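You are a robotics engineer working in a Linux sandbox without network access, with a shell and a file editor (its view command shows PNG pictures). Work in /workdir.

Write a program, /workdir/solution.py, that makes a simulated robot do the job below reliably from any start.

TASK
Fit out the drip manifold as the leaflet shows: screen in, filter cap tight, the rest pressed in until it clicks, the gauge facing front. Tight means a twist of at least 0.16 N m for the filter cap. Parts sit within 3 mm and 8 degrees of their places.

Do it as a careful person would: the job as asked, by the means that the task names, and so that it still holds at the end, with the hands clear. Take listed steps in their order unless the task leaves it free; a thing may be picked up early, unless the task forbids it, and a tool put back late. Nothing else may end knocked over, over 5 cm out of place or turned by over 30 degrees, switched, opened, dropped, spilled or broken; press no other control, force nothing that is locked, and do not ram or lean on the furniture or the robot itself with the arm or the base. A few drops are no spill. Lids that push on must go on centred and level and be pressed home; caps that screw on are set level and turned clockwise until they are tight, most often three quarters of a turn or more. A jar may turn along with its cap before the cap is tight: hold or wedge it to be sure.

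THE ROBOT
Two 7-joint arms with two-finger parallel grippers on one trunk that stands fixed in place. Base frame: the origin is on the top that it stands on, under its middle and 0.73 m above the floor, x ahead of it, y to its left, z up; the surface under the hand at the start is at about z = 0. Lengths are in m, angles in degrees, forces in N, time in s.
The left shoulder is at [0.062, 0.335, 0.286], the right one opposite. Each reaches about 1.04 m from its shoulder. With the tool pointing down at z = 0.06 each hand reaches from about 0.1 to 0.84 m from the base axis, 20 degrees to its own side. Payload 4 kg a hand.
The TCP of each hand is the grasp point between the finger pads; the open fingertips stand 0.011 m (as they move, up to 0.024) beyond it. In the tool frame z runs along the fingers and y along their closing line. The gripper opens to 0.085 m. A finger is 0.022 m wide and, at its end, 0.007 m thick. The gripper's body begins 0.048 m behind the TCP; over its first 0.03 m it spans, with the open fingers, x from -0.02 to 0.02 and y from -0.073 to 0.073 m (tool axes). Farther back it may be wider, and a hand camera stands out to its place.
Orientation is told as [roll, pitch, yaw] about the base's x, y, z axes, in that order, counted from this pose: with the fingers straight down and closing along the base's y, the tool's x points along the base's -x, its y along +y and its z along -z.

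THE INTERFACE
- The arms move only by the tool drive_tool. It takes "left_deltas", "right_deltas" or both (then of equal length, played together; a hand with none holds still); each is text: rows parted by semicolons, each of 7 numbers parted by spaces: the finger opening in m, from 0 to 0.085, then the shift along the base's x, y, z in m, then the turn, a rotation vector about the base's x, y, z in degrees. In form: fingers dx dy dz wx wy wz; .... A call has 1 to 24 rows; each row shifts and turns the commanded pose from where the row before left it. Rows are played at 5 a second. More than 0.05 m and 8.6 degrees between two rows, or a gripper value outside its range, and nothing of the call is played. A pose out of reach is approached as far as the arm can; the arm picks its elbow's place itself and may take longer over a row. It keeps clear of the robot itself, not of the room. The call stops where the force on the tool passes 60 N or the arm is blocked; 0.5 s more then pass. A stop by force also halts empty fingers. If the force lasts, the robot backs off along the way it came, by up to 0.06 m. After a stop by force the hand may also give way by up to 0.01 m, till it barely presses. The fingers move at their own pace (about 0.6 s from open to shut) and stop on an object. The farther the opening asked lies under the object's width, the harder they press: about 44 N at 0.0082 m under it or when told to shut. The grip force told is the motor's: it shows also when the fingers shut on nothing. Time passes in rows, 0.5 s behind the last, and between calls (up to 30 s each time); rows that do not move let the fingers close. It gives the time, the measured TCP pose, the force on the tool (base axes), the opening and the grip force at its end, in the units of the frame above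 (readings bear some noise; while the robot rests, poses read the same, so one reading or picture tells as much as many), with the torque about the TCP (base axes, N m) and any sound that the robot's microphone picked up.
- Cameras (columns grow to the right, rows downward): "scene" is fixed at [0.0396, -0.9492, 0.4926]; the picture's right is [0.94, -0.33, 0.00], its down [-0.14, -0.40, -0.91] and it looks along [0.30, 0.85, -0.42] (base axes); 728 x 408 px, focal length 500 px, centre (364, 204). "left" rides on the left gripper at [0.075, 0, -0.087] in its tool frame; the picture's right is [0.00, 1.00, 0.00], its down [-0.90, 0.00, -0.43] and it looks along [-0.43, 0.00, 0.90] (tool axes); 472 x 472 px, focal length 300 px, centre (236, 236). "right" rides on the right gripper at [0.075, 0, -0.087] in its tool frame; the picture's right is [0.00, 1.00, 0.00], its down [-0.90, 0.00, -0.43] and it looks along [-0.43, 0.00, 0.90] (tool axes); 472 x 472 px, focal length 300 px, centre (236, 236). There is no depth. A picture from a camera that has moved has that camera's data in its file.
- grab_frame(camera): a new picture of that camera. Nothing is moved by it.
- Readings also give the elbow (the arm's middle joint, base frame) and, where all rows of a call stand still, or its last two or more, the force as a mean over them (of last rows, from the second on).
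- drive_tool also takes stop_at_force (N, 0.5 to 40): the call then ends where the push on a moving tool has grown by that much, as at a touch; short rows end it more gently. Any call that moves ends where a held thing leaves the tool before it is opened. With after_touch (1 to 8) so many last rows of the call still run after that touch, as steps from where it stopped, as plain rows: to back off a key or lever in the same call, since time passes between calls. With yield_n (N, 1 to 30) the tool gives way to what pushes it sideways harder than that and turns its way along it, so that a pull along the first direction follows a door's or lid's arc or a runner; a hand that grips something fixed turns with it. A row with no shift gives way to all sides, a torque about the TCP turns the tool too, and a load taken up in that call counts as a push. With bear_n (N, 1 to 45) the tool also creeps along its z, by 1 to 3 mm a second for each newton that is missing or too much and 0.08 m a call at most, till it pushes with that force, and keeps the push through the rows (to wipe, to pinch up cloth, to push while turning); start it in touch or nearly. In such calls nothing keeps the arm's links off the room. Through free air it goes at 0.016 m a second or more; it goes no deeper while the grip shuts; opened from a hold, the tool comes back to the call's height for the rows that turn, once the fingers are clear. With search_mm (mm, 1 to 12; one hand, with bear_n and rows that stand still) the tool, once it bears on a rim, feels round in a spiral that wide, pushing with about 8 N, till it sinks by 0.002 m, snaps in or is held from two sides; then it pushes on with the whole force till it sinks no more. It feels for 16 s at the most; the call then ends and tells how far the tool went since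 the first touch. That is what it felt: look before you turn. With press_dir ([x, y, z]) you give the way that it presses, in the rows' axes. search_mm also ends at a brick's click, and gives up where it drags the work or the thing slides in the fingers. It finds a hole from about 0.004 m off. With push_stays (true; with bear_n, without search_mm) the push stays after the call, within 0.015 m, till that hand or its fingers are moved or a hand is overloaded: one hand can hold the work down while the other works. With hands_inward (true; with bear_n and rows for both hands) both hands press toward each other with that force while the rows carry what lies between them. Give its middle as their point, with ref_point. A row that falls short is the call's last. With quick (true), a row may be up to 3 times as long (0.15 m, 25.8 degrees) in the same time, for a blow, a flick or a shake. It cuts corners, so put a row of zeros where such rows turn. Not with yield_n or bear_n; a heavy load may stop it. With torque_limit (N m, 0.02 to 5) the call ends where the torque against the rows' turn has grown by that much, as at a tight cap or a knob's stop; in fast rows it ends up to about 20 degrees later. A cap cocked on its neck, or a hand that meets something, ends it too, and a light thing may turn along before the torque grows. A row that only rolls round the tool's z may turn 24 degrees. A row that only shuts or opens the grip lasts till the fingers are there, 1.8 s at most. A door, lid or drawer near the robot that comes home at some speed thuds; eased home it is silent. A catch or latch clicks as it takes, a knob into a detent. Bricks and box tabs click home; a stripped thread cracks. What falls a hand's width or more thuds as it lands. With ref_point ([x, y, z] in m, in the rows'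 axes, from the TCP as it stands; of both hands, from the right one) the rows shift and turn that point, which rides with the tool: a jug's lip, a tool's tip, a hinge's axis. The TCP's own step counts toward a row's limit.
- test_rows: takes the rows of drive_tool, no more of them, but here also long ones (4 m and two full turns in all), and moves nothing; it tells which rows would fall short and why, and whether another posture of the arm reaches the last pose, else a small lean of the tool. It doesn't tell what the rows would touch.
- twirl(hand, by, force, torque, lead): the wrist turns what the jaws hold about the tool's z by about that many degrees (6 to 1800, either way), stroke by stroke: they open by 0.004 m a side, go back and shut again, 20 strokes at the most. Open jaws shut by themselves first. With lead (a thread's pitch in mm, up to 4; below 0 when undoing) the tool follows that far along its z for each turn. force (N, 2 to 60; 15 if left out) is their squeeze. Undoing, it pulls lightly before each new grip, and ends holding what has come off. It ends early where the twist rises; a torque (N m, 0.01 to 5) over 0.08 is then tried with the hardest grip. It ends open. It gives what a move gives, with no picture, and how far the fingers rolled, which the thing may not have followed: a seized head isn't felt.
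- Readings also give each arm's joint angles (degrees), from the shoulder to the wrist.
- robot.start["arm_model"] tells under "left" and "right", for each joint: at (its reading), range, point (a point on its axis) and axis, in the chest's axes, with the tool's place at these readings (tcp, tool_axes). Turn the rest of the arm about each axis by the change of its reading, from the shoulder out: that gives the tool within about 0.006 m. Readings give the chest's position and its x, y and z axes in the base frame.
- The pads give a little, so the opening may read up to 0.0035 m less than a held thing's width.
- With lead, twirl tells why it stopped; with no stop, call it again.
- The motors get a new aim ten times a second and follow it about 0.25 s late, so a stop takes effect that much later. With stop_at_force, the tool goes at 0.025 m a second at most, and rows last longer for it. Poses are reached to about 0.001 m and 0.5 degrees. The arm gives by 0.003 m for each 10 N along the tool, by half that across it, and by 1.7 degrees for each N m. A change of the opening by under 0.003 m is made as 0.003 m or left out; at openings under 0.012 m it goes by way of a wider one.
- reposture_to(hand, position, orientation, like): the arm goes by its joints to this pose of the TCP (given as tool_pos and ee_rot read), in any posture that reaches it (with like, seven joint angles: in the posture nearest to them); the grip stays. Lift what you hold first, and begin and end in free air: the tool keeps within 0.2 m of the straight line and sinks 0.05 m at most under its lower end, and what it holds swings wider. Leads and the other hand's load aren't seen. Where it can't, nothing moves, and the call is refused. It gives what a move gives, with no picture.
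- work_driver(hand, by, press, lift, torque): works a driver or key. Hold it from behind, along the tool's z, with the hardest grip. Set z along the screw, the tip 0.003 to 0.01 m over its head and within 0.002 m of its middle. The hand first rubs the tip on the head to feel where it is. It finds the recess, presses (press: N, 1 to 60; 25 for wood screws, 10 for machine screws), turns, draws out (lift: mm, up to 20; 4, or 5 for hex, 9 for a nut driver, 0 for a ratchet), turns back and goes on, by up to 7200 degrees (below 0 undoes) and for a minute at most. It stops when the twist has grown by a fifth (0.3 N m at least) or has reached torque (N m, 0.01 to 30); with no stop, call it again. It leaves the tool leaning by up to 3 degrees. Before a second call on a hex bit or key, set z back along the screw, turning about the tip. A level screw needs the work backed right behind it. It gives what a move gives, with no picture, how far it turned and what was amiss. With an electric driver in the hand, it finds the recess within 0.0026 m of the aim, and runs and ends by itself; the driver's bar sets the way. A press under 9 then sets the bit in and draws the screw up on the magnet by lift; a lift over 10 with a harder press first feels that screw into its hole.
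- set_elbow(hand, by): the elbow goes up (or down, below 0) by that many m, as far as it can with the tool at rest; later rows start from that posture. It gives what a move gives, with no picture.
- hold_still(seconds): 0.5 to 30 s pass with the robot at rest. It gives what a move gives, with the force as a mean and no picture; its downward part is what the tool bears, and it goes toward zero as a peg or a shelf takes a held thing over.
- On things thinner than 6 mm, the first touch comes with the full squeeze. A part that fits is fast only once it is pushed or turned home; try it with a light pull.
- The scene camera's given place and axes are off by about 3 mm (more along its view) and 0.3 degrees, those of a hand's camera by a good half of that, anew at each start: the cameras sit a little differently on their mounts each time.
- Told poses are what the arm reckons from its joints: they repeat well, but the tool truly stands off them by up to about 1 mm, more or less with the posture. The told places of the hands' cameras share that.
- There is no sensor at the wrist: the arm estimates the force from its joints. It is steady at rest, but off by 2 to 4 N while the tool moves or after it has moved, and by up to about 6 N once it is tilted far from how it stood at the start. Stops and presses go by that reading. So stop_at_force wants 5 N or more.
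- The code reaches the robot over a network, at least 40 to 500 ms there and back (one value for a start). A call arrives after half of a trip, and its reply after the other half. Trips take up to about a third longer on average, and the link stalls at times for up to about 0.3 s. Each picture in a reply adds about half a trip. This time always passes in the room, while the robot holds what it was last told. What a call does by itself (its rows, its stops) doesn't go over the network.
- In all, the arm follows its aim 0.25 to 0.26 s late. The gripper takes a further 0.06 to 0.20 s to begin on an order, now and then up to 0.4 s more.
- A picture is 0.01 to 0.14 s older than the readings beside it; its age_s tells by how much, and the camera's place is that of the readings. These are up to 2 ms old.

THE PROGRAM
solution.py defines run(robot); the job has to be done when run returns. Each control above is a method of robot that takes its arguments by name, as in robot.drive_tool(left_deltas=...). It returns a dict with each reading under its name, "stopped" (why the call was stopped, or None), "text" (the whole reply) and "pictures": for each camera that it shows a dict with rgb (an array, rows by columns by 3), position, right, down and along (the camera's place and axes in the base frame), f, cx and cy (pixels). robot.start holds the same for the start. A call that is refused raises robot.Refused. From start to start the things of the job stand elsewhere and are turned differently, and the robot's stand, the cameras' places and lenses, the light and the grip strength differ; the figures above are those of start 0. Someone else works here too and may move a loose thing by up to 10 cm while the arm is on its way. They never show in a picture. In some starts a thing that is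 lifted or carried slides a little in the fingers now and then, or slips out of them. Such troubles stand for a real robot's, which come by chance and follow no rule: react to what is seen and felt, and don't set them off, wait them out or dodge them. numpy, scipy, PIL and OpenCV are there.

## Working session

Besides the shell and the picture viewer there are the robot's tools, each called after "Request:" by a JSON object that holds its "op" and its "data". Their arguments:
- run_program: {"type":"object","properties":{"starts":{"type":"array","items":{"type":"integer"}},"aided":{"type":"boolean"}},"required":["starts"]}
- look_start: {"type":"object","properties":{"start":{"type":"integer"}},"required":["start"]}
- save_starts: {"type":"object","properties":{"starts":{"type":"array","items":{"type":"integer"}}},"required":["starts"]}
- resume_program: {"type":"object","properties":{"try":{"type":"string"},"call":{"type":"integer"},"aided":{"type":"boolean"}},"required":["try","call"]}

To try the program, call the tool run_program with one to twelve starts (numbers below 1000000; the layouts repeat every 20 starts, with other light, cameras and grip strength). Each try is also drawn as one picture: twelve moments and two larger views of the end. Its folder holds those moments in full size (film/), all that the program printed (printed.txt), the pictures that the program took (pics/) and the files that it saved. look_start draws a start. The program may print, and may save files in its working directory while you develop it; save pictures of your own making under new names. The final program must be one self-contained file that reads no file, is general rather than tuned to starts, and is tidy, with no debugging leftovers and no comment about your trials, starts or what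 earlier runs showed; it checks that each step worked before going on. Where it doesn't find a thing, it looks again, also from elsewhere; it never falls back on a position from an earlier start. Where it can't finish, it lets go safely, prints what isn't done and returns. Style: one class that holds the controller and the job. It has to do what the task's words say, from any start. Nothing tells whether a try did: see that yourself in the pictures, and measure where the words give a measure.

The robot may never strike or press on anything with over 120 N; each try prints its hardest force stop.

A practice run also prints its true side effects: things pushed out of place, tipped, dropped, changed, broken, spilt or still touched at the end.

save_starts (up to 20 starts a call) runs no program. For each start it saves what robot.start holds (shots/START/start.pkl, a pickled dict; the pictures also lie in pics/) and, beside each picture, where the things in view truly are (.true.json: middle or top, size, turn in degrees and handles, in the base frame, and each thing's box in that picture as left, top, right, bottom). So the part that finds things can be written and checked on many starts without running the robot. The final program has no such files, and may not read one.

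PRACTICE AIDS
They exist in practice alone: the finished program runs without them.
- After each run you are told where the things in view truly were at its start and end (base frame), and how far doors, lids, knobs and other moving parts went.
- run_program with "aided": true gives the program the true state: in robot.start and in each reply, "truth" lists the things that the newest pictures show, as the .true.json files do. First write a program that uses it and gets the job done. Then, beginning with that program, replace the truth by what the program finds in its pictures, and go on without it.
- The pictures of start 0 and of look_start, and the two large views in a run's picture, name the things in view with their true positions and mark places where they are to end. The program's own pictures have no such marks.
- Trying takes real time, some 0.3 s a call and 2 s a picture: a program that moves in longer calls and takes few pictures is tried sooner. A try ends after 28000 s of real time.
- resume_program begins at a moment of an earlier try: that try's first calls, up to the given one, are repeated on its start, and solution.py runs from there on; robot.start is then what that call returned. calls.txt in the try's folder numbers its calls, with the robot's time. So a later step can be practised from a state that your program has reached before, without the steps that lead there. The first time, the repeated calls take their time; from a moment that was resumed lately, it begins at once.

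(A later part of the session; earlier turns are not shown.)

```bash
cd /workdir; cat dev/src/d_vision.py dev/src/e_plan.py
```

```text
# ---------------------------------------------------------------- seeing

def tints(image):
    """Redness and blueness against green, whatever the brightness."""
    logs = np.log(image + 12.)
    return logs[..., 0] - logs[..., 1], logs[..., 2] - logs[..., 1]


def white_balance(rgb):
    """The gains that give the mat, the largest teal thing in view, its standard colour."""
    pixels = rgb.reshape(-1, 3).astype('f4')
    r, b = tints(pixels)
    mat = (r < -.03) & (abs(b) < .13) & (pixels[:, 1] > 70)
    if mat.mean() < .1:
        return None
    for _ in range(3):
        mat = (np.hypot(r - np.median(r[mat]), b - np.median(b[mat])) < .04) & (pixels[:, 1] > 70)
    return (COLOURS['mat'] / np.median(pixels[mat], axis=0)).astype('f4')


def tone_maps(image):
    """For each tone, how much each pixel looks like it, from -1 to 1."""
    soft = cv2.GaussianBlur(image, (0, 0), .7)
    (r, b), bright = tints(soft), soft.mean(2)
    chroma, gloom = np.hypot(r, b), np.maximum(50 - bright, 0) * .006
    tests = dict(red=[(r + b / 2 - .5) / .12], blue=[(b - .35) / .07], green=[(-r - b - .7) / .25],
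                 yellow=[(-b - .68) / .15, (.3 - abs(r - .25)) / .1],
                 black=[(r + b + .035 + gloom) / .02, (.1 + gloom - chroma) / .03, (100 - bright) / 12],
                 white=[(bright - 105) / 20, (.16 - chroma) / .03, (r + .03) / .02],
                 mat=[(-r - .06) / .03, (.1 - abs(b)) / .03], metal=[(.055 - chroma) / .02])
    return {tone: np.clip(np.min(test, axis=0), -1, 1).astype('f4') for tone, test in tests.items()}


def project(view, points):
    local = (points - view.eye) @ view.axes.T
    return local[..., :2] / np.maximum(local[..., 2:], 1) * view.focal + view.centre


def rays(view, pixels):
    return np.c_[(pixels - view.centre) / view.focal, np.ones(len(pixels))] @ view.axes


def sample(image, pixels):
    pixels = pixels.astype('f4')
    return cv2.remap(image, pixels[..., 0], pixels[..., 1], cv2.INTER_LINEAR)


def in_sight(view, pixels):
    column, row = np.clip(pixels.round(), 0, np.subtract(view.free.shape[::-1], 1)).astype(int).T
    return view.free[row, column] > .5


def paint(solids, pose, view, corner=(0, 0), shape=None):
    """A picture of the solids' numbers, counted from 1."""
    canvas = np.zeros(shape or view.image.shape[:2], np.uint8)
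    clouds = [carry(pose, s.points) for s in solids]
    for i in np.argsort([-np.linalg.norm(c.mean(0) - view.eye) for c in clouds]):
        if ((clouds[i] - view.eye) @ view.axes[2]).max() > 10:
            hull = cv2.convexHull(((project(view, clouds[i]) - corner) * 8).round().astype('i4'))
            cv2.fillConvexPoly(canvas, hull, int(i) + 1, shift=3)
    return canvas


def grown(mask, pixels):
    return cv2.dilate(mask.astype('u1'), np.ones((2 * pixels + 1,) * 2, 'u1')) > 0


def nearest_solid(solids, eye, directions):
    """Which solid each ray meets first; len(solids) for none."""
    depth = np.full((len(solids) + 1, len(directions)), np.inf)
    depth[-1] = 1e6
    directions = unit(directions)
    for i, s in enumerate(solids):
        middle = s.points.mean(0) - eye
        radius = np.linalg.norm(s.points - eye - middle, axis=1).max()
        near = np.flatnonzero(middle @ middle - (directions @ middle) ** 2 < radius ** 2)
        slope = directions[near] @ s.planes[:, :3].T + 1e-12
        t = -(s.planes[:, :3] @ eye + s.planes[:, 3]) / slope
        entry, leave = np.where(slope < 0, t, -np.inf).max(1), np.where(slope > 0, t, np.inf).min(1)
        depth[i, near] = np.where((entry < leave) & (entry > 0), entry, np.inf)
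    return depth.argmin(0)


def shows_well(view, points, solids):
    """Whether a small thing at each point would be near, whole in the picture and not hidden by some solids."""
    sight = points - view.eye
    good = (np.linalg.norm(sight, axis=1) < 420) & (unit(sight)[:, 2] < -.6) & (nearest_solid(solids, view.eye, sight) == len(solids))
    return good & np.all([in_sight(view, project(view, points + 15 * way)) for way in (X, -X, Y, -Y)], axis=0)


def outline(solids, view, step, hidden_by=()):
    """Visible points where a solid's silhouette borders on another tone: points, picture normals, tones."""
    found = [np.zeros((0, 6))]
    for i, s in enumerate(solids):
        if ((s.points - view.eye) @ view.axes[2]).min() > 15:
            pixels = project(view, s.points)
            a = cv2.convexHull(pixels.astype('f4'), returnPoints=False)[:, 0]
            b = np.roll(a, -1)
            side = pixels[b] - pixels[a]
            length = np.linalg.norm(side, axis=1) + 1e-9
            ends = np.r_[0, np.cumsum(length)]
            along = np.arange(step / 2, ends[-1], step)
            j = np.searchsorted(ends, along) - 1
            share = ((along - ends[j]) / length[j])[:, None]
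            found.append(np.c_[s.points[a[j]] * (1 - share) + s.points[b[j]] * share,
                               side[j, 1] / length[j], -side[j, 0] / length[j], np.full(len(j), i)])
    found = np.vstack(found)
    found = found[in_sight(view, project(view, found[:, :3]))]
    points, normals, own = found[:, :3], found[:, 3:5], found[:, 5].astype(int)
    pixels = project(view, points)
    inside = nearest_solid([*solids, *hidden_by], view.eye, rays(view, pixels - .1 * normals)).clip(0, len(solids))
    outside = nearest_solid(solids, view.eye, rays(view, pixels + normals))
    tones = np.array([s.tone for s in solids] + [''])
    keep = (inside == own) & (tones[inside] != tones[outside])
    return points[keep], normals[keep], tones[inside[keep]], tones[outside[keep]]


def find_edges(view, pixels, normals, inside, outside, reach):
    """The offset along each normal to the edge between the two tones, and how clear that edge is."""
    offsets = np.arange(-reach - 1.5, reach + 1.6, .5)
    spots = (pixels[:, None] + offsets[:, None] * normals[:, None]).astype('f4')
    profile = cv2.remap(view.image, spots[..., 0], spots[..., 1], cv2.INTER_CUBIC, borderMode=cv2.BORDER_REPLICATE)
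    beyond = np.array([COLOURS.get(tone, seen) for tone, seen in zip(outside, profile[:, -3:].mean(1))])
    level = (profile * unit(np.array([COLOURS[tone] for tone in inside]) - beyond + 1e-6)[:, None]).sum(2)
    drop = level[:, :-2] - level[:, 2:]
    j = drop[:, 1:-1].argmax(1) + 1
    before, peak, after = (drop[np.arange(len(j)), j + k] for k in (-1, 0, 1))
    weight = np.where((peak >= before) & (peak >= after) & (peak > 5), np.minimum(peak / 25, 1), 0)
    return offsets[j + 1] + .25 * np.clip((before - after) / np.minimum(before - 2 * peak + after, -1e-6), -1, 1), weight


def adjusted(view, lens):
    """The view with its camera shifted and turned in the camera's own axes."""
    return Bag(**{**vars(view), 'eye': view.eye + lens[:3] @ view.axes, 'axes': turn(lens[3:]).T @ view.axes})


def fit(solids, pose, views, spread, reaches, axes=np.eye(3), wobble=.4, lens_spread=1e-3, step=2., hidden_by=()):
    """Fits a thing's outline to the edges in some views.

    spread tells how far the pose may be off (three shifts and three turns, in the given axes), wobble how far each
    view's place, and lens_spread each hand's camera. Gives the pose, the share of each view's outline that lies on
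    an edge, and each hand's camera correction.
    """
    hands = list(SIDE)
    sigma = np.r_[spread, np.tile(lens_spread * np.array([1.5, 1.5, 1.5, .2, .2, .2]), 2), np.full(3 * len(views), wobble + 1e-3)]
    state, start = np.zeros(len(sigma)), pose
    for reach in reaches:
        model, rows, errors, weights, support = placed(solids, pose), [np.zeros((0, len(sigma)))], [], [], []
        for i, view in enumerate(views):
            lens, own = 6 + 6 * hands.index(view.hand), 18 + 3 * i
            view = adjusted(view, state[lens:lens + 6])
            view.eye = view.eye + state[own:own + 3]
            points, normals, inside, outside = outline(model, view, step, hidden_by)
            if len(points) < 8:
                support.append(np.nan)
                continue
            error, weight = find_edges(view, project(view, points), normals, inside, outside, reach)
            local = (points - view.eye) @ view.axes.T
            slope = np.c_[normals, -(normals * local[:, :2]).sum(1) / local[:, 2]] * view.focal / local[:, 2:]
            world = slope @ view.axes
            row = np.zeros((len(points), len(sigma)))
            row[:, :6] = np.c_[world @ axes, np.radians(np.cross(points - pose[:3, 3], world)) @ axes]
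            row[:, lens:lens + 6] = -np.c_[slope, np.radians(np.cross(local, slope))]
            row[:, own:own + 3] = -world
            rows.append(row), errors.extend(error), weights.extend(weight)
            support.append(np.mean((weight > 0) & (abs(error) < 1)))
        rows, errors, change = np.vstack(rows), np.array(errors), np.zeros(len(sigma))
        for _ in range(4):
            weight = np.square(weights) / (1 + ((errors - rows @ change) / (reach / 3)) ** 2)
            change = np.linalg.solve(rows.T @ (rows * weight[:, None]) + np.diag(sigma ** -2.),
                                     rows.T @ (errors * weight) - state / sigma ** 2)
        state += change
        pose = frame(turn(axes @ state[3:6]) @ start[:3, :3], start[:3, 3] + axes @ state[:3])
    return pose, np.array(support), dict(zip(hands, state[6:18].reshape(2, 6)))


def top_view(views, tone, height, cell=4):
    """A tone as seen from above at some height, each spot taken from the view that looks down on it most steeply."""
    x, y = np.meshgrid(np.arange(-100, 800, cell), np.arange(-800, 800, cell))
    spots = np.stack([x, y, np.full(x.shape, height)], -1)
    merged, best = np.zeros(x.shape, 'f4'), np.zeros(x.shape)
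    for view in views:
        pixels = project(view, spots)
        steep = unit(view.eye - spots)[..., 2] * (sample(view.free, pixels) > .5)
        merged, best = np.where(steep > best, sample(view.tones[tone], pixels), merged), np.maximum(steep, best)
    return merged, spots


def find_plate(views, tone, half, height, yaws, farthest=np.inf, cell=4):
    """How well a rectangle of some tone matches, and where; what lies beyond the farthest x doesn't count."""
    merged, spots = top_view(views, tone, height, cell)
    merged[spots[..., 0] > farthest] = 0
    size = [max(abs(about(UP, yaws)[:, k, :2]) @ half) // cell + 6 for k in (0, 1)]
    grid = np.stack(np.meshgrid(*(np.arange(-n, n + 1) * cell for n in size)), -1)
    best = (-np.inf, None)
    for yaw in yaws:
        outside = (abs(grid @ about(UP, yaw)[:2, :2]) - half).max(-1)
        pattern = ((outside < 0) * 1. - ((outside > 4) & (outside < 20))).astype('f4')
        score = cv2.filter2D(merged, -1, pattern, borderType=cv2.BORDER_CONSTANT) / abs(pattern).sum()
        if score.max() > best[0]:
            best = score.max(), frame(about(UP, yaw), spots.reshape(-1, 3)[score.argmax()] * (1, 1, 0))
    return best


def on_level(view, pixel, height):
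    ray = rays(view, np.reshape(pixel, (1, 2)))[0]
    return view.eye + ray * (height - view.eye[2]) / min(ray[2], -.05)


def grounds(supports, point, slack=5):
    """The heights of the flat things that may be under a point."""
    beyond = {s.top: np.inf for s in supports}
    for s in supports:
        beyond[s.top] = min(beyond[s.top], (s.planes[abs(s.planes[:, 2]) < .5] @ np.r_[point, 1]).max())
    lowest = max([top for top in beyond if beyond[top] < -slack], default=0)
    return [lowest] + [top for top in beyond if top > lowest and beyond[top] < slack]


def likeness(solids, pose, view):
    """How well the pixels well inside a thing show its tones, from -1 to 1, and the pixels that it covers."""
    canvas, votes = paint(solids, pose, view) * (view.free > 0), []
    for tone in {s.tone for s in solids} & set(view.tones):
        mine = np.array([0] + [s.tone == tone for s in solids], 'u1')[canvas]
        votes.extend(view.tones[tone][cv2.erode(mine, np.ones((3, 3), 'u1')) > 0])
    return (np.mean(votes) if len(votes) > 25 else np.nan), canvas > 0


def blobs(view, kind, taken):
    """Middles of the patches that have the colour and about the size of the kind's key solid."""
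    patch = (cv2.GaussianBlur(view.tones[kind.key.tone], (0, 0), 1) > 0) & (view.free > 0) & ~taken
    depth = cv2.distanceTransform(patch.astype('u1'), cv2.DIST_L2, 5)
    half = np.ptp(kind.key.points, axis=0) / 2
    rows, columns = np.nonzero((depth >= cv2.dilate(depth, np.ones((5, 5), 'u1'))) & (depth > 2))
    found = []
    for i in np.argsort(-depth[rows, columns]):
        pixel = np.array([columns[i], rows[i]], float)
        scale = view.focal / ((on_level(view, pixel, 20) - view.eye) @ view.axes[2])
        if all(np.linalg.norm(pixel - other) > 1.2 * half.max() * scale for other in found):
            if .55 * half.min() < depth[rows[i], columns[i]] / scale < 1.6 * half.max():
                found.append(pixel)
    return found


def ways_to_rest(kind, place, supports):
    """The (turn, height of the middle) with which a part may rest; place gives its spot for a turn and a height."""
    if kind.racked and grounds(supports, place(UPRIGHT, kind.racked)) == [RACK_TOP]:
        ways = [(UPRIGHT, kind.racked)]
    else:
        ways = []
    return ways + [(rest, z + height) for rest, height in kind.rests for z in {0} | {s.top for s in supports}
                   if z in grounds(supports, place(rest, z + height)) and not (ways and rest[2, 2] < -.9)]


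def guesses(view, kind, pixel, supports):
    """The poses in which a resting part would best cover the patch at a pixel."""
    key, found = kind.key.points.mean(0), []
    for rest, height in ways_to_rest(kind, lambda rest, z: on_level(view, pixel, z + (rest @ key)[2]), supports):
        middle = on_level(view, pixel, height + (rest @ key)[2])
        scale = view.focal / ((middle - view.eye) @ view.axes[2])
        half, play = int(np.linalg.norm(kind.points - key, axis=1).max() * scale * 1.15) + 2, int(8 * scale)
        side = 2 * (half + play) + 1
        crops = {s.tone: cv2.getRectSubPix(view.tones[s.tone], (side, side), tuple(pixel))
                 for s in kind.solids if s.tone in view.tones}
        ring = []
        for yaw in [0.] if kind.round and abs(rest[2, 2]) > .9 else np.arange(0, 360, 15.):
            rotation = about(UP, yaw) @ rest
            canvas = paint(kind.solids, frame(rotation, middle - rotation @ key), view, pixel - half, (2 * half + 1,) * 2)
            score = sum(cv2.matchTemplate(crop, np.array([0] + [s.tone == tone for s in kind.solids], 'f4')[canvas], cv2.TM_CCORR)
                        for tone, crop in crops.items())
            _, top, _, at = cv2.minMaxLoc(score)
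            ring.append((top * (top > .15 * np.count_nonzero(canvas)),
                         frame(rotation, on_level(view, pixel + at - play, middle[2]) - rotation @ key)))
        found += [ring[i] for i in range(len(ring)) if ring[i][0] >= max(1, ring[i - 1][0], ring[(i + 1) % len(ring)][0])]
    found.sort(key=lambda guess: -guess[0])
    return [pose for score, pose in found[:5] if score > .7 * found[0][0]]


def levelled(kind, pose):
    """The same pose of a round part, spun so that its y axis is level."""
    axis = pose[:3, 2]
    if not kind.round or abs(axis[2]) > .999:
        return pose
    side = unit(np.cross(UP, axis))
    return frame(np.c_[np.cross(side, axis), side, axis], pose[:3, 3])


def settle(kind, pose, views, supports):
    """Fits a loose part as resting flat on its support, unless it is seen to lean."""
    pose, support, _ = fit(kind.solids, pose, views, (4, 4, 1.5, 10, 10, 12), (5, 3, 2, 2), step=1.5, hidden_by=supports)
    for rest, height in ways_to_rest(kind, lambda rest, z: pose[:3, 3], supports):
        up = pose[:3, :3] @ rest[2]
        if kind.round and abs(rest[2, 2]) < .1:
            up = unit(UP - pose[:3, 2] * pose[2, 2] + 1e-9)
        if up[2] > np.cos(np.radians(13)) and abs(pose[2, 3] - height) < 3:
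            flat = frame(turn(np.degrees(np.cross(up, UP))) @ pose[:3, :3], np.r_[pose[:2, 3], height])
            flat, firm, _ = fit(kind.solids, flat, views, (3, 3, .2, .3, .3, 8), (3, 2), step=1.5, hidden_by=supports)
            if up[2] > np.cos(np.radians(5)) or np.nansum(firm - support) > -.06 * len(views):
                return levelled(kind, flat), firm
    return levelled(kind, pose), support


def fit_held(kind, expected, closing, view):
    """The pose of a part that may have slid and tipped between the pads, and the share of its outline that fits.

    Its distance from the camera can't be told as well as it is known, so it is left as expected.
    """
    sight = unit(expected[:3, 3] - view.eye)
    axes, tries = np.c_[np.cross(closing, sight), closing, sight], []
    for slide, tip in product((0, -2.5, 2.5, -5, 5, -8, 8, -11, 11), (0., -12., 12.)):
        start = frame(about(closing, tip) @ expected[:3, :3], expected[:3, 3] + slide * axes[:, 0])
        pose, support, _ = fit(kind.solids, start, [view], (1.2, .5, .1, .5, 3, .5), (4, 2, 2), axes, wobble=0, step=1.5)
        tries.append((np.nan_to_num(support[0]) - np.dot((.015, .008), gap(pose, expected)), pose, support[0]))
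    return max(tries, key=lambda one: one[0])[1:]


def find_parts(views, names, known, supports, within):
    """The loose parts in some views. known: solids that are none; within: tells whether a place counts."""
    taken = [grown(paint(known, frame(), view), 2) for view in views]
    found = []
    for name in names:
        kind, tried = KINDS[name], []
        for view, mask in zip(views, taken):
            spots = [pixel for pixel in blobs(view, kind, mask) if within(on_level(view, pixel, 20))]
            for guess in [guess for pixel in spots for guess in guesses(view, kind, pixel, supports)]:
                if any(close(guess, other, 3, 10) for other in tried):
                    continue
                tried.append(guess)
                pose, edges = settle(kind, guess, views, supports)
                tones, covers = zip(*(likeness(kind.solids, pose, other) for other in views))
                areas = np.array([cover.sum() for cover in covers]) * np.isfinite(tones) * np.isfinite(edges)
                if areas.any():
                    tone, edge = (np.nansum(areas * np.array(x)) / areas.sum() for x in (tones, edges))
                    if tone > .2 and edge > .5 and tone + edge > 1.1:
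                        found.append(Bag(name=name, pose=pose, tone=tone, edge=edge, covers=covers,
                                         weight=(1 + tone) * edge * np.sqrt(areas.sum()), seen=np.count_nonzero(areas)))
    parts = []
    for thing in sorted(found, key=lambda thing: -thing.weight):
        shared = sum((cover & mask).sum() for cover, mask in zip(thing.covers, taken))
        if shared < .5 * sum(cover.sum() for cover in thing.covers):
            taken = [mask | cover for cover, mask in zip(thing.covers, taken)]
            parts.append(thing)
    return parts


# ---------------------------------------------------------------- planning

MAP_CORNER, MAP_SIZE = np.array([[-400, -1000], [1300, 2000]])

# For fingers, links and body: the least gap sideways, an ample one, and the least gap below.
GAPS = (1, 5, .8), (4, 10, 3), (7, 22, 5)
PLAY = 5


def relief(solids):
    """Maps of the heights above which each portion of the gripper is clear of some solids, just and amply."""
    heights = np.zeros(MAP_SIZE, 'f4')
    for s in sorted(solids, key=lambda s: s.points[:, 2].max()):
        hull = cv2.convexHull(((s.points[:, :2] - MAP_CORNER)[:, ::-1] * 8).round().astype('i4'))
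        cv2.fillConvexPoly(heights, hull, float(s.points[:, 2].max()), shift=3)

    def widened(by):
        return cv2.dilate(heights, cv2.getStructuringElement(cv2.MORPH_ELLIPSE if by < 8 else cv2.MORPH_RECT, (2 * by + 1,) * 2))

    return [(widened(least) + below, widened(ample) + below) for least, ample, below in GAPS]


def headroom(heights, points, poses):
    """How far some points that ride with each pose stay above a height map."""
    spots = carry(poses.astype('f4'), points.astype('f4'))
    cells = np.clip((spots[..., :2] - MAP_CORNER + .5).astype('i4'), 0, MAP_SIZE - 1)
    return (spots[..., 2] - heights[cells[..., 0], cells[..., 1]]).min(-1)


@lru_cache(maxsize=None)
def gripper_skin(width, play=0):
    """Points on the fingers, links and body of a gripper that shuts to a width from some more."""
    (pads, _, _), (fingers, links, body) = gripper(width), gripper(min(width + play, OPEN))
    return skin(pads[:2] + fingers, 3), skin(links, 7), skin(body, 15)


def crowding(maps, clouds, poses):
    """0 for tool poses that are amply clear, more for tight ones, infinite for those that touch."""
    cost = np.zeros(len(poses))
    for (least, ample), cloud in zip(maps, clouds):
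        for chunk in np.array_split(np.flatnonzero(cost < np.inf), len(poses) // 300 + 1):
            cost[chunk] += np.where(headroom(least, cloud, poses[chunk]) < 0, np.inf, .8 * (headroom(ample, cloud, poses[chunk]) < 0))
    return cost


@lru_cache(maxsize=None)
def grasps(name):
    """The tool's poses in a part's frame by which it may be held, with their widths, uses and costs.

    The hand leans so that a part picked up lying can be put down upright. The pads sit off centre where they lean,
    so that their lower corner stays above the ground.
    """
    kind, found = KINDS[name], []
    leans = [(angle, 5.5 * np.sin(np.radians(2 * angle))) for angle in (0, 15, 25, 32, 38, 45, 52)] + [(0, 6), (15, 6.5)]
    leans += [(-angle, -offset) for angle, offset in leans[1:]]
    for axis, z, reach, use in kind.holds:
        along = kind.points @ axis
        point = z * UP + axis * ((along.max() + along.min()) / 2 - z * axis[2])
        across = [way for way in np.vstack([np.eye(3), -np.eye(3)]) if abs(way @ axis) < .01 and (way[0] >= 0 or not kind.round)]
        for down, (angle, offset), side in product(across, leans, (1, -1)):
            forward, sine = about(axis, angle) @ down, np.sin(np.radians(angle))
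            depth = (reach - 11 * abs(sine) + offset * sine) / (forward @ down)
            if depth > 2.9:
                tcp = point + offset * np.cross(axis, forward) + (depth - fingertip(np.ptp(along))) * forward
                pose = frame(np.c_[np.cross(side * axis, forward), side * axis, forward], tcp)
                fits = use == 'fit' or use == 'screw' and angle == offset == 0
                skew = 1 + abs(axis[2] * np.hypot(*axis[:2])) * 4 if use == 'free' else 0
                found.append((pose, round(np.ptp(along)), fits, use == 'free', skew + abs(offset) / 20 + .3 * (use == 'shift')))
    return Bag(**dict(zip(('poses', 'widths', 'fits', 'skew', 'costs'), map(np.array, zip(*found)))))


def alike(kind, pose):
    """The poses that can't be told from this one and may serve for a grasp."""
    return pose[None] if kind.round and abs(pose[2, 2]) < .9 else pose @ kind.spins


def ways_to_put_down(kind):
    """The (turn, height of the middle) with which a part may be put down for a new grasp."""
    return [(levelled(kind, frame(about(UP, yaw) @ rest))[:3, :3], height) for rest, height in kind.rests if rest[2, 2] > -.9
            for yaw in ([0.] if kind.round and rest[2, 2] > .9 else np.arange(0, 360, 30.))]


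def ways_out(thing, solids, headings):
    """The straight shifts by which a part can be pushed without being wedged against some solids."""
    lengths = np.arange(0, 345, 5)
    shifts = lengths[:, None, None] * (about(UP, headings) @ X)
    spots = thing.pose[:3, 3] + shifts
    room = np.min([(spots @ s.planes[:, :3].T + s.planes[:, 3]).max(-1) for s in solids], axis=0)
    clear = np.minimum.accumulate(room) > np.minimum(room[0], 10) - 2
    return shifts[clear & np.isin(lengths, (20, 35, 60, 100, 160, 220, 280, 340))[:, None]]


def pushes(thing, way):
    """Poses of the shut gripper with its tips behind a part; how far each has to go to touch it, and its drawback."""
    choices = product(range(0, 360, 90), (-45, -25, 0, 25, 45), range(-16, 17, 4), range(-6, 13, 3), (10, 15, 25))
    yaw, lean, aside, rise, back = np.transpose(list(choices))
    rotations = about(UP, yaw + np.degrees(np.arctan2(way[1], way[0]))) @ about(Y, lean) @ DOWN
    extent = (KINDS[thing.name].points @ thing.pose[:3, :3].T @ -way).max()
    tips = np.c_[aside, rise, -extent - back] @ np.array([np.cross(UP, way), UP, way])
    poses, pads = frame(rotations, tips - rotations[..., 2] * fingertip(SHUT)), gripper_skin(SHUT)[0]
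    miss = np.linalg.norm(np.cross(carry(poses, pads[pads[:, 2] > 12][::3]), way), axis=-1).min(1)
    some = miss < 6.5
    return shifted(poses[some], thing.pose[:3, 3]), back[some] - 7, (miss[some] / 4) ** 2 + abs(aside[some]) / 10


def seat_pose(name, place):
    return frame(position=(*place, KINDS[name].seat))


def with_ends(path):
    """Raises a height profile so that it climbs once and comes down once."""
    path = cv2.dilate(path[None], np.ones((1, 9), 'u1'))[0]
    return np.minimum(np.maximum.accumulate(path), np.maximum.accumulate(path[::-1])[::-1])


def line(start, end, count=40):
    share = np.linspace(0, 1, count)[:, None]
    return frame(turn(share * turn_vector(end[:3, :3] @ start[:3, :3].T)) @ start[:3, :3],
                 start[:3, 3] + share * (end[:3, 3] - start[:3, 3]))


def rows_along(path, step):
    """The shifts and turns that follow a path of poses in rows of at most a step's length."""
    def steps(poses):
        return np.diff(poses[:, :3, 3], axis=0), turn_vector(poses[1:, :3, :3] @ np.swapaxes(poses[:-1, :3, :3], 1, 2))

    shifts, turns = steps(path)
    progress = np.r_[0, np.cumsum(np.maximum(np.linalg.norm(shifts, axis=1) / step, np.linalg.norm(turns, axis=1) / 8) + 1e-9)]
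    at = np.interp(np.linspace(0, progress[-1], int(progress[-1]) + 2), progress, np.arange(len(path)))
    index = at.astype(int).clip(0, len(path) - 2)
    share = (at - index)[:, None]
    shifts, turns = steps(frame(turn(turns[index] * share) @ path[index, :3, :3], path[index, :3, 3] + shifts[index] * share))
    return np.c_[shifts / 1000, turns]
```

```bash
cd /workdir; sed -n 1,360p dev/src/f_job.py
```

```text
# ---------------------------------------------------------------- the controller and the job

class ManifoldFitter:
    """A step that goes wrong raises RuntimeError: the hand puts down what it holds, and the step is tried anew.

    A part that can't be found or got at raises LookupError: its step is put off.
    """

    def __init__(self, robot):
        self.robot, self.state = robot, dict(robot.start)
        self.opening = {hand: min(self.width(hand), OPEN) for hand in SIDE}
        self.gains, self.lens = {}, {hand: np.zeros(6) for hand in SIDE}
        self.board = self.manifold = self.hand = self.held = None
        self.loose, self.fitted, self.failed, self.stiff = [], [], [], set()
        self.unseen = np.zeros((0, 3))
        self.clicked = self.manifold_lost = self.left_at_seat = False

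    # ---- readings and plain moves

    def call(self, control, **arguments):
        reply = getattr(self.robot, control)(**arguments)
        self.state.update(reply)
        self.clicked |= 'heard: snap' in reply['text'] or 'heard: click' in reply['text']
        return reply

    def tool(self, hand=None):
        hand = hand or self.hand
        rotation = Rotation.from_euler('xyz', self.state[hand + '_ee_rot'], degrees=True).as_matrix() @ DOWN
        return frame(rotation, np.multiply(self.state[hand + '_tool_pos'], 1000))

    def width(self, hand=None):
        return self.state[(hand or self.hand) + '_width'] * 1000

    def grip(self):
        return self.state[self.hand + '_grip_force']

    def posture(self):
        """The joint angles that the present pose has with the elbow up."""
        both = postures(self.hand, self.tool())
        wrist = np.multiply(self.state[self.hand + '_joint angles'][4:], (SIDE[self.hand], 1, SIDE[self.hand]))
        both[:, 3:] = wrist + (both[:, 3:] - wrist + 180) % 360 - 180
        return both[np.argmin(abs(both[:, 3:] - wrist) @ (1, 3, 1))]

    def play(self, rows, **options):
        """Plays rows of shifts and turns. Tells why the hand was stopped, if it was."""
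        for first in range(0, len(rows), 24):
            deltas = '; '.join(' '.join(f'{x:.5f}' for x in (self.opening[self.hand] / 1000, *row)) for row in rows[first:first + 24])
            stopped = self.call('drive_tool', **{self.hand + '_deltas': deltas}, **options)['stopped']
            if stopped:
                break
        if self.held and self.grip() < 4:
            name, self.held = self.held.name, None
            self.lose_track(self.tool()[:3, 3])
            raise RuntimeError(f'the {name} slipped out of the fingers')
        return stopped

    def move(self, target, step=30, **options):
        return self.play(rows_along(line(self.tool(), target), step), **options)

    def lift(self, height, step=30):
        self.move(shifted(self.tool(), height * UP), step)

    def lower(self, target, force=7):
        """Moves gently to a pose, or as far as a touch."""
        return self.move(target, 2.5, stop_at_force=force)

    def fingers(self, opening):
        self.opening[self.hand] = float(np.clip(opening, 0, OPEN))
        self.play(np.zeros((1, 6)))

    # ---- the room, and ways through it

    def assembly(self):
        return MANIFOLD + [s for name, place in self.fitted for s in placed(KINDS[name].solids, seat_pose(name, place))]

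    def fixtures(self):
        return placed(self.assembly(), self.manifold)

    def supports(self):
        return placed(BOARD[:4], self.board) + placed(MANIFOLD[:1], self.manifold)

    def obstacles(self, without=None):
        if self.manifold is None:
            return TRUNK + UNEXPLORED
        things = [s for thing in self.loose if thing is not without for s in placed(KINDS[thing.name].solids, thing.pose)]
        return TRUNK + placed(BOARD + BENCH, self.board) + self.fixtures() + things

    def margin(self, points):
        """How far some points lie inside the mat's edge."""
        return (MAT - abs(points[..., :2] - self.board[:2, 3])).min(-1)

    def on_table(self, points, inset):
        spots = points[..., :2] - self.board[:2, 3]
        return np.minimum(spots - TABLE[0], TABLE[1] - spots).min(-1) > inset

    def parking(self, hand):
        """Where a hand waits while the other works."""
        if hand == 'right':
            return frame(about(UP, -80) @ DOWN, (140, -720, 220))
        return frame(DOWN, (420, 370 if self.board is None else self.board[1, 3] + 440, 250))

    def effort(self, hand, poses):
        """How hard it is for a hand to reach some tool poses and keep off the other arm; more where it failed before."""
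        other = next(name for name in SIDE if name != hand)
        parked = self.parking(other)
        elbow, wrist = arm_at(other, postures(other, parked)[0])[0], parked[:3, 3] - HAND * parked[:3, 2]
        theirs = np.vstack([np.linspace(a, b, 4) for a, b in ((elbow, SHOULDER[other]), (elbow, wrist), (wrist, parked[:3, 3]))])
        mine = carry(poses, np.outer((-100, -200, -HAND), UP))
        near = np.linalg.norm(mine[:, :, None] - theirs, axis=-1).min((1, 2)) < 200
        again = sum(np.linalg.norm((poses - failed)[:, :2] * (30, 30, 30, 1), axis=(1, 2)) < 10 for failed in self.failed)
        return np.where(near, np.inf, strain(postures(hand, poses)).min(0) + 3 * again)

    def route(self, knots, target, heights):
        """A path through some postures to a pose, raised clear of everything, or None."""
        joints = np.vstack([np.linspace(a, b, int(abs(b - a).max()) + 2) for a, b in zip(knots, knots[1:])])
        path = arm_at(self.hand, joints)[1]
        points = np.vstack([cloud[::4] for cloud in gripper_skin(5 * round(self.width() / 5))])
        if self.held:
            points = np.vstack([points, carry(np.linalg.inv(self.held.grasp), KINDS[self.held.name].points)])
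        rise = with_ends(path[:, 2, 3] + np.maximum(15 - headroom(heights, points, path), 0)) - path[:, 2, 3]
        path = shifted(path, np.outer(rise, UP))
        arm = postures(self.hand, path)[0]
        if rise.max() < 300 and arm[:, 1].min() > min(4, knots[0][1] - 1) and arm[:, 2].min() > 15:
            return np.vstack([line(self.tool(), path[0]), path, line(path[-1], target)])

    def travel(self, target):
        """Goes to a pose over whatever is in the way, and comes straight down to it."""
        (least, ample), here = relief(self.obstacles())[-1], self.posture()
        both = postures(self.hand, target)
        there = both[np.argmin(np.minimum(strain(both), 9) + abs(both - here).max(1) / 300)]
        azimuth, *_, spin = (here + there) / 2
        ways = [[here, there]] + [[here, np.r_[share * azimuth, 25, 115, 0, 40, spin], there] for share in (1, 0)]
        paths = (self.route(knots, target, heights) for heights in (ample, least) for knots in ways)
        path = next((path for path in paths if path is not None), None)
        trouble = 'there is no clear way' if path is None else self.play(rows_along(path, 28 if self.held else 45))
        if not trouble and not close(self.tool(), target, 1.5, 1) and close(self.tool(), target, 25, 15):
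            trouble = self.move(target)
        if trouble or not close(self.tool(), target, 3, 2):
            self.failed.append(target)
            raise RuntimeError(f'the {self.hand} hand did not arrive: {trouble or "it fell short"}')

    def straighten(self):
        """Brings the elbow back over the arm, where the planning expects it."""
        hand, joints = self.hand, self.posture()
        if self.state[hand + '_joint angles'][1] < 0:
            place = SHOULDER[hand] * (0, 1, 0) + (450, 0, 300)
            azimuth, shoulder, elbow, roll, bend, spin = postures(hand, frame(DOWN, place))[0].clip(-140, 140)
            try:
                self.call('reposture_to', hand=hand, position=list(place / 1000), orientation=[0, 0, 0],
                          like=[-azimuth, shoulder, 0, elbow, SIDE[hand] * roll, bend, SIDE[hand] * spin])
            except self.robot.Refused:
                self.call('set_elbow', hand=hand, by=.3)
        elif np.linalg.norm(arm_at(hand, joints)[0] - np.multiply(self.state[hand + '_elbow'], 1000)) > 60:
            self.call('set_elbow', hand=hand, by=.3)

    def use(self, hand):
        """Makes a hand the working one, with the other out of its way."""
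        if hand != self.hand:
            self.hand = next(name for name in SIDE if name != hand)
            self.straighten()
            parked = self.parking(self.hand)
            self.travel(self.easiest(frame(about(UP, np.arange(0, 360, 30.)) @ DOWN, parked[:3, 3])))
            self.hand = hand
        self.straighten()

    def easiest(self, poses, costs=0):
        """Of some tool poses, the one that is easy on the arm and quickly reached."""
        joints = postures(self.hand, poses)
        costs = costs + (strain(joints) + abs(joints - self.posture()).max(-1) / 120).min(0)
        if costs.min() == np.inf:
            raise RuntimeError('a place is out of reach')
        return poses[costs.argmin()]

    # ---- looking

    def picture(self):
        hand = self.hand
        shot = self.call('grab_frame', camera=hand)['pictures'][hand]
        if self.gains.get(hand) is None:
            self.gains[hand] = white_balance(shot['rgb'])
        image = shot['rgb'].astype('f4') * (1 if self.gains[hand] is None else self.gains[hand])
        view = adjusted(Bag(hand=hand, image=image, tones=tone_maps(image), eye=np.multiply(shot['position'], 1000),
                            axes=Rotation.from_matrix([shot['right'], shot['down'], shot['along']]).as_matrix(),
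                            focal=shot['f'], centre=np.array([shot['cx'], shot['cy']]) - .5), self.lens[hand])
        fingers, links, body = gripper(min(self.width(), OPEN))
        own = grown(paint(fingers + links + body[:1], self.tool(), view), 4 if self.held else 6)
        view.free = np.pad(~own[4:-4, 4:-4], 4).astype('f4')
        return view

    def look(self, point, distance, offsets=(0,), yaws=range(0, 360, 15)):
        """Pictures of a point from about a distance, with the camera shifted sideways by each offset."""
        yaw, lean, extra = np.array(list(product(yaws, (-30, -15, 0, 12, 25, 40), (0, 40, 90))), float).T
        rotations = about(UP, yaw) @ about(Y, lean) @ DOWN
        poses = frame(rotations, point - np.einsum('nij,nj->ni', rotations, LENS + np.outer(distance + extra, GAZE)))
        maps, costs = relief(self.obstacles()), abs(lean - 12) / 30 + extra / 50
        for offset in offsets:
            aside = poses @ frame(position=offset * Y)
            costs += self.effort(self.hand, aside) + 4 * crowding(maps, gripper_skin(OPEN), shifted(aside, -10 * UP))
        pose, views = self.easiest(poses, costs), []
        self.opening[self.hand] = OPEN
        for spot in sorted((pose @ frame(position=offset * Y) for offset in offsets), key=lambda spot: gap(spot, self.tool())[0]):
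            self.travel(spot)
            views.append(self.picture())
        return views

    def find_manifold(self, views):
        _, guess = find_plate(views, 'metal', (200, 65), 15, np.arange(-90, 90, 4.), self.board[0, 3] + 175)
        tries = [fit(self.assembly(), guess @ frame(about(UP, yaw)), views, (10, 10, 1, .5, 1, 4), (10, 7, 5, 3), lens_spread=1, step=4)
                 for yaw in (0, 180)]
        pose, support, _ = max(tries, key=lambda one: np.nansum(one[1]))
        if not (support > .55).any():
            raise RuntimeError('the manifold is not seen')
        self.manifold, self.manifold_lost = pose, False

    def calibrate(self, views):
        """Finds how the working hand's camera sits on its mount, from views of the manifold."""
        along = self.manifold[:3, 0]
        yaw = np.degrees(np.arctan2(along[1], along[0]))
        for x, yaws in ((100, (yaw + 90, yaw - 90)), (-70, (yaw, yaw + 180))):
            views = views + self.look(self.manifold[:3, 3] + x * along + 50 * UP, 240, yaws=np.add.outer(yaws, (-30, 0, 30)).ravel())
        self.manifold, _, lens = fit(self.assembly(), self.manifold, views, (5, 5, 1, .3, 1, 2), (7, 5, 3, 2, 2),
                                     self.manifold[:3, :3], lens_spread=1, step=3)
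        self.lens[self.hand] += lens[self.hand]
        return [adjusted(view, lens[self.hand]) for view in views]

    def explore(self):
        """Finds the board and the manifold, and the parts round them."""
        self.use('right')
        views = []
        for x, y in ((350, -400), (350, -170), (350, 50), (280, -280), (420, -60)):
            views += self.look(np.array([x, y, MAT_TOP]), 365, yaws=(90, -90))
            if len(views) < 3:
                continue
            _, guess = find_plate(views, 'mat', (170, 430), MAT_TOP, [0.])
            self.board, support, _ = fit(BOARD, guess, views, (8, 8, .1, .02, .02, 1), (8, 5, 3, 2), lens_spread=1, step=4)
            if np.nanmean(support) > .4:
                break
        else:
            raise RuntimeError('the board is not seen')
        self.find_manifold(views)
        self.lose_track(self.board[:3, 3])
        self.note(self.calibrate(views)[:-2])
        self.use('left')
        views = [self.look(self.board[:3, 3] + (-30, y, MAT_TOP), 340, yaws=(90, -90))[0] for y in (350, 180)]
        self.note(self.calibrate(views)[:-2])
        self.search(KINDS)
        return True

    def lose_track(self, point):
        """Counts the whole table as unseen, to be searched outward from a point."""
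        cells = carry(self.board, np.array(list(product(*map(range, TABLE[0] + 10, TABLE[1], (25, 25)), [20]))))
        cells = cells[headroom(relief(self.obstacles())[0][0], np.zeros((1, 3)), frame(position=cells)) > -10]
        self.unseen = cells[np.argsort(np.linalg.norm(cells - point, axis=1) + 250 * (self.margin(cells) < -45))]

    def note(self, views, middle=None):
        """Brings the list of loose parts up to date from some views: all over the table, or round a point."""
        def within(points):
            return self.on_table(points, -5) & (middle is None or np.linalg.norm((points - middle)[..., :2], axis=-1) < 170)

        def gone(thing):
            replaced = any(np.linalg.norm(thing.pose[:3, 3] - new.pose[:3, 3]) < 15 for new in found)
            tones = [likeness([KINDS[thing.name].key], thing.pose, view)[0] for view in views]
            return replaced or np.isfinite(tones).any() and np.nanmax(tones) < 0

        known = self.fixtures()[1:] + placed([LEAFLET], self.board)
        found = find_parts(views, [name for name in KINDS if self.needed(name)], known, self.supports(), within)
        self.loose = [thing for thing in self.loose if not gone(thing)] + found
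        for view in views:
            self.unseen = self.unseen[~(within(self.unseen) & shows_well(view, self.unseen, known + TRUNK))]
        return found

    def needed(self, name):
        return sum(seat[0] == name for seat in SEATS if seat not in self.fitted)

    def about_table(self, name):
        return [thing for thing in self.loose if thing.name == name]

    def search(self, names):
        """Looks over what is unseen of the table, till no part of some kinds is missing."""
        while len(self.unseen) and any(len(self.about_table(name)) < self.needed(name) for name in names):
            distance = np.linalg.norm(self.unseen - self.unseen[0], axis=1)
            aim, self.unseen = self.unseen[distance < 130].mean(0), self.unseen[distance > 45]
            try:
                self.use(max(SIDE, key=lambda hand: SIDE[hand] * aim[1] + 250 * (hand == self.hand)))
                self.note(self.look(aim, 280))
            except RuntimeError as trouble:
                print(f'While searching: {trouble}.')

    def look_closely(self, thing, place):
        """Finds a known part anew from close by, with the hand that is to take it. Gives None if it has gone."""
        point, plan = thing.pose[:3, 3], self.plan(thing, place, quick=True)
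        self.use(plan.hand if plan.cost < np.inf else max(SIDE, key=lambda hand: SIDE[hand] * point[1]))
        self.loose = [other for other in self.loose if other is not thing]
        views = self.look(point, 215, (-55, 55))
        found = [new for new in self.note(views, point) if new.name == thing.name and gap(new.pose, thing.pose)[0] < 120]
        if not found:
            return self.lose_track(point)
        return min(found, key=lambda new: gap(new.pose, thing.pose)[0]), views

    def locate(self, name, place):
        """A loose part of a kind, just seen from close by, and the views of it. One near the mat's edge goes first."""
        def drawback(thing):
            return self.plan(thing, place, quick=True).cost + np.clip(self.margin(thing.pose[:3, 3]), 0, 30) / 10

        for _ in range(6):
            self.search([name])
            if not self.about_table(name):
                self.lose_track(self.board[:3, 3])
                self.search([name])
            if not self.about_table(name):
                break
            sighting = self.look_closely(min(self.about_table(name), key=drawback), place)
            if sighting:
                return sighting
        raise LookupError(f'no loose {name} is seen')

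    def sight_manifold(self, view):
        """The manifold's pose as it appears from where the hand is now."""
        pose, support, _ = fit(self.assembly(), self.manifold, [view], (3, 3, .4, .1, .1, .6), (9, 6, 3, 2, 2), wobble=0, step=3)
        if not support[0] > .36 or not close(pose, self.manifold, 7, 3):
            self.manifold_lost = True
            raise RuntimeError('the manifold is not where it was')
        return pose

    def find_manifold_again(self):
        self.use('right')
        views = [self.look(self.board[:3, 3] + (-40, y, MAT_TOP), 365, yaws=(90, -90))[0] for y in (-110, 90)]
        self.find_manifold(views)
        self.calibrate(views)

    # ---- choosing grasps

    def grasp_costs(self, name, placements, chosen, maps):
        """For each hand, placement and grasp: the cost of the best tool pose, and that pose."""
        kind, all_grasps = KINDS[name], grasps(name)
        variants = [alike(kind, placement) for placement in placements]
        owner = np.repeat(np.arange(len(placements)), [len(some) for some in variants])
        poses = np.vstack(variants)[:, None] @ all_grasps.poses
        variant, grasp = np.nonzero(chosen & (poses[..., 2, 2] < -.56) & (abs(poses[..., 2, 1]) < .38))
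        poses = poses[variant, grasp]
        costs, best = np.full((2, len(placements), len(chosen)), np.inf), np.zeros((2, len(placements), len(chosen), 4, 4))
        if len(poses):
            efforts = np.array([self.effort(hand, poses) + self.effort(hand, shifted(poses, 60 * UP)) for hand in SIDE]) / 2
            efforts += 1.5 * (1 + poses[:, 2, 2]) + 6 * abs(poses[:, 2, 1])
            for width in np.unique(all_grasps.widths[grasp]):
                some = (all_grasps.widths[grasp] == width) & (efforts.min(0) < np.inf)
                efforts[:, some] += crowding(maps, gripper_skin(width, PLAY), poses[some])
            for h, effort in enumerate(efforts):
                order = np.argsort(-effort)
                costs[h, owner[variant[order]], grasp[order]] = effort[order]
                best[h, owner[variant[order]], grasp[order]] = poses[order]
        return costs, best

    def free_placements(self, kind, near, rests, maps):
        """Ways to put a part down on clear patches of the mat near a point, each with its drawback."""
        taken = cv2.distanceTransform((abs(maps[0][0] - MAT_TOP - GAPS[0][2]) < .5).astype('u1'), cv2.DIST_L2, 5)
        spots = self.board[:2, 3] + list(product(range(-140, 141, 20), range(-400, 401, 20)))
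        room = taken[tuple((spots - MAP_CORNER).astype(int).T)] - np.linalg.norm(kind.points, axis=1).max()
```

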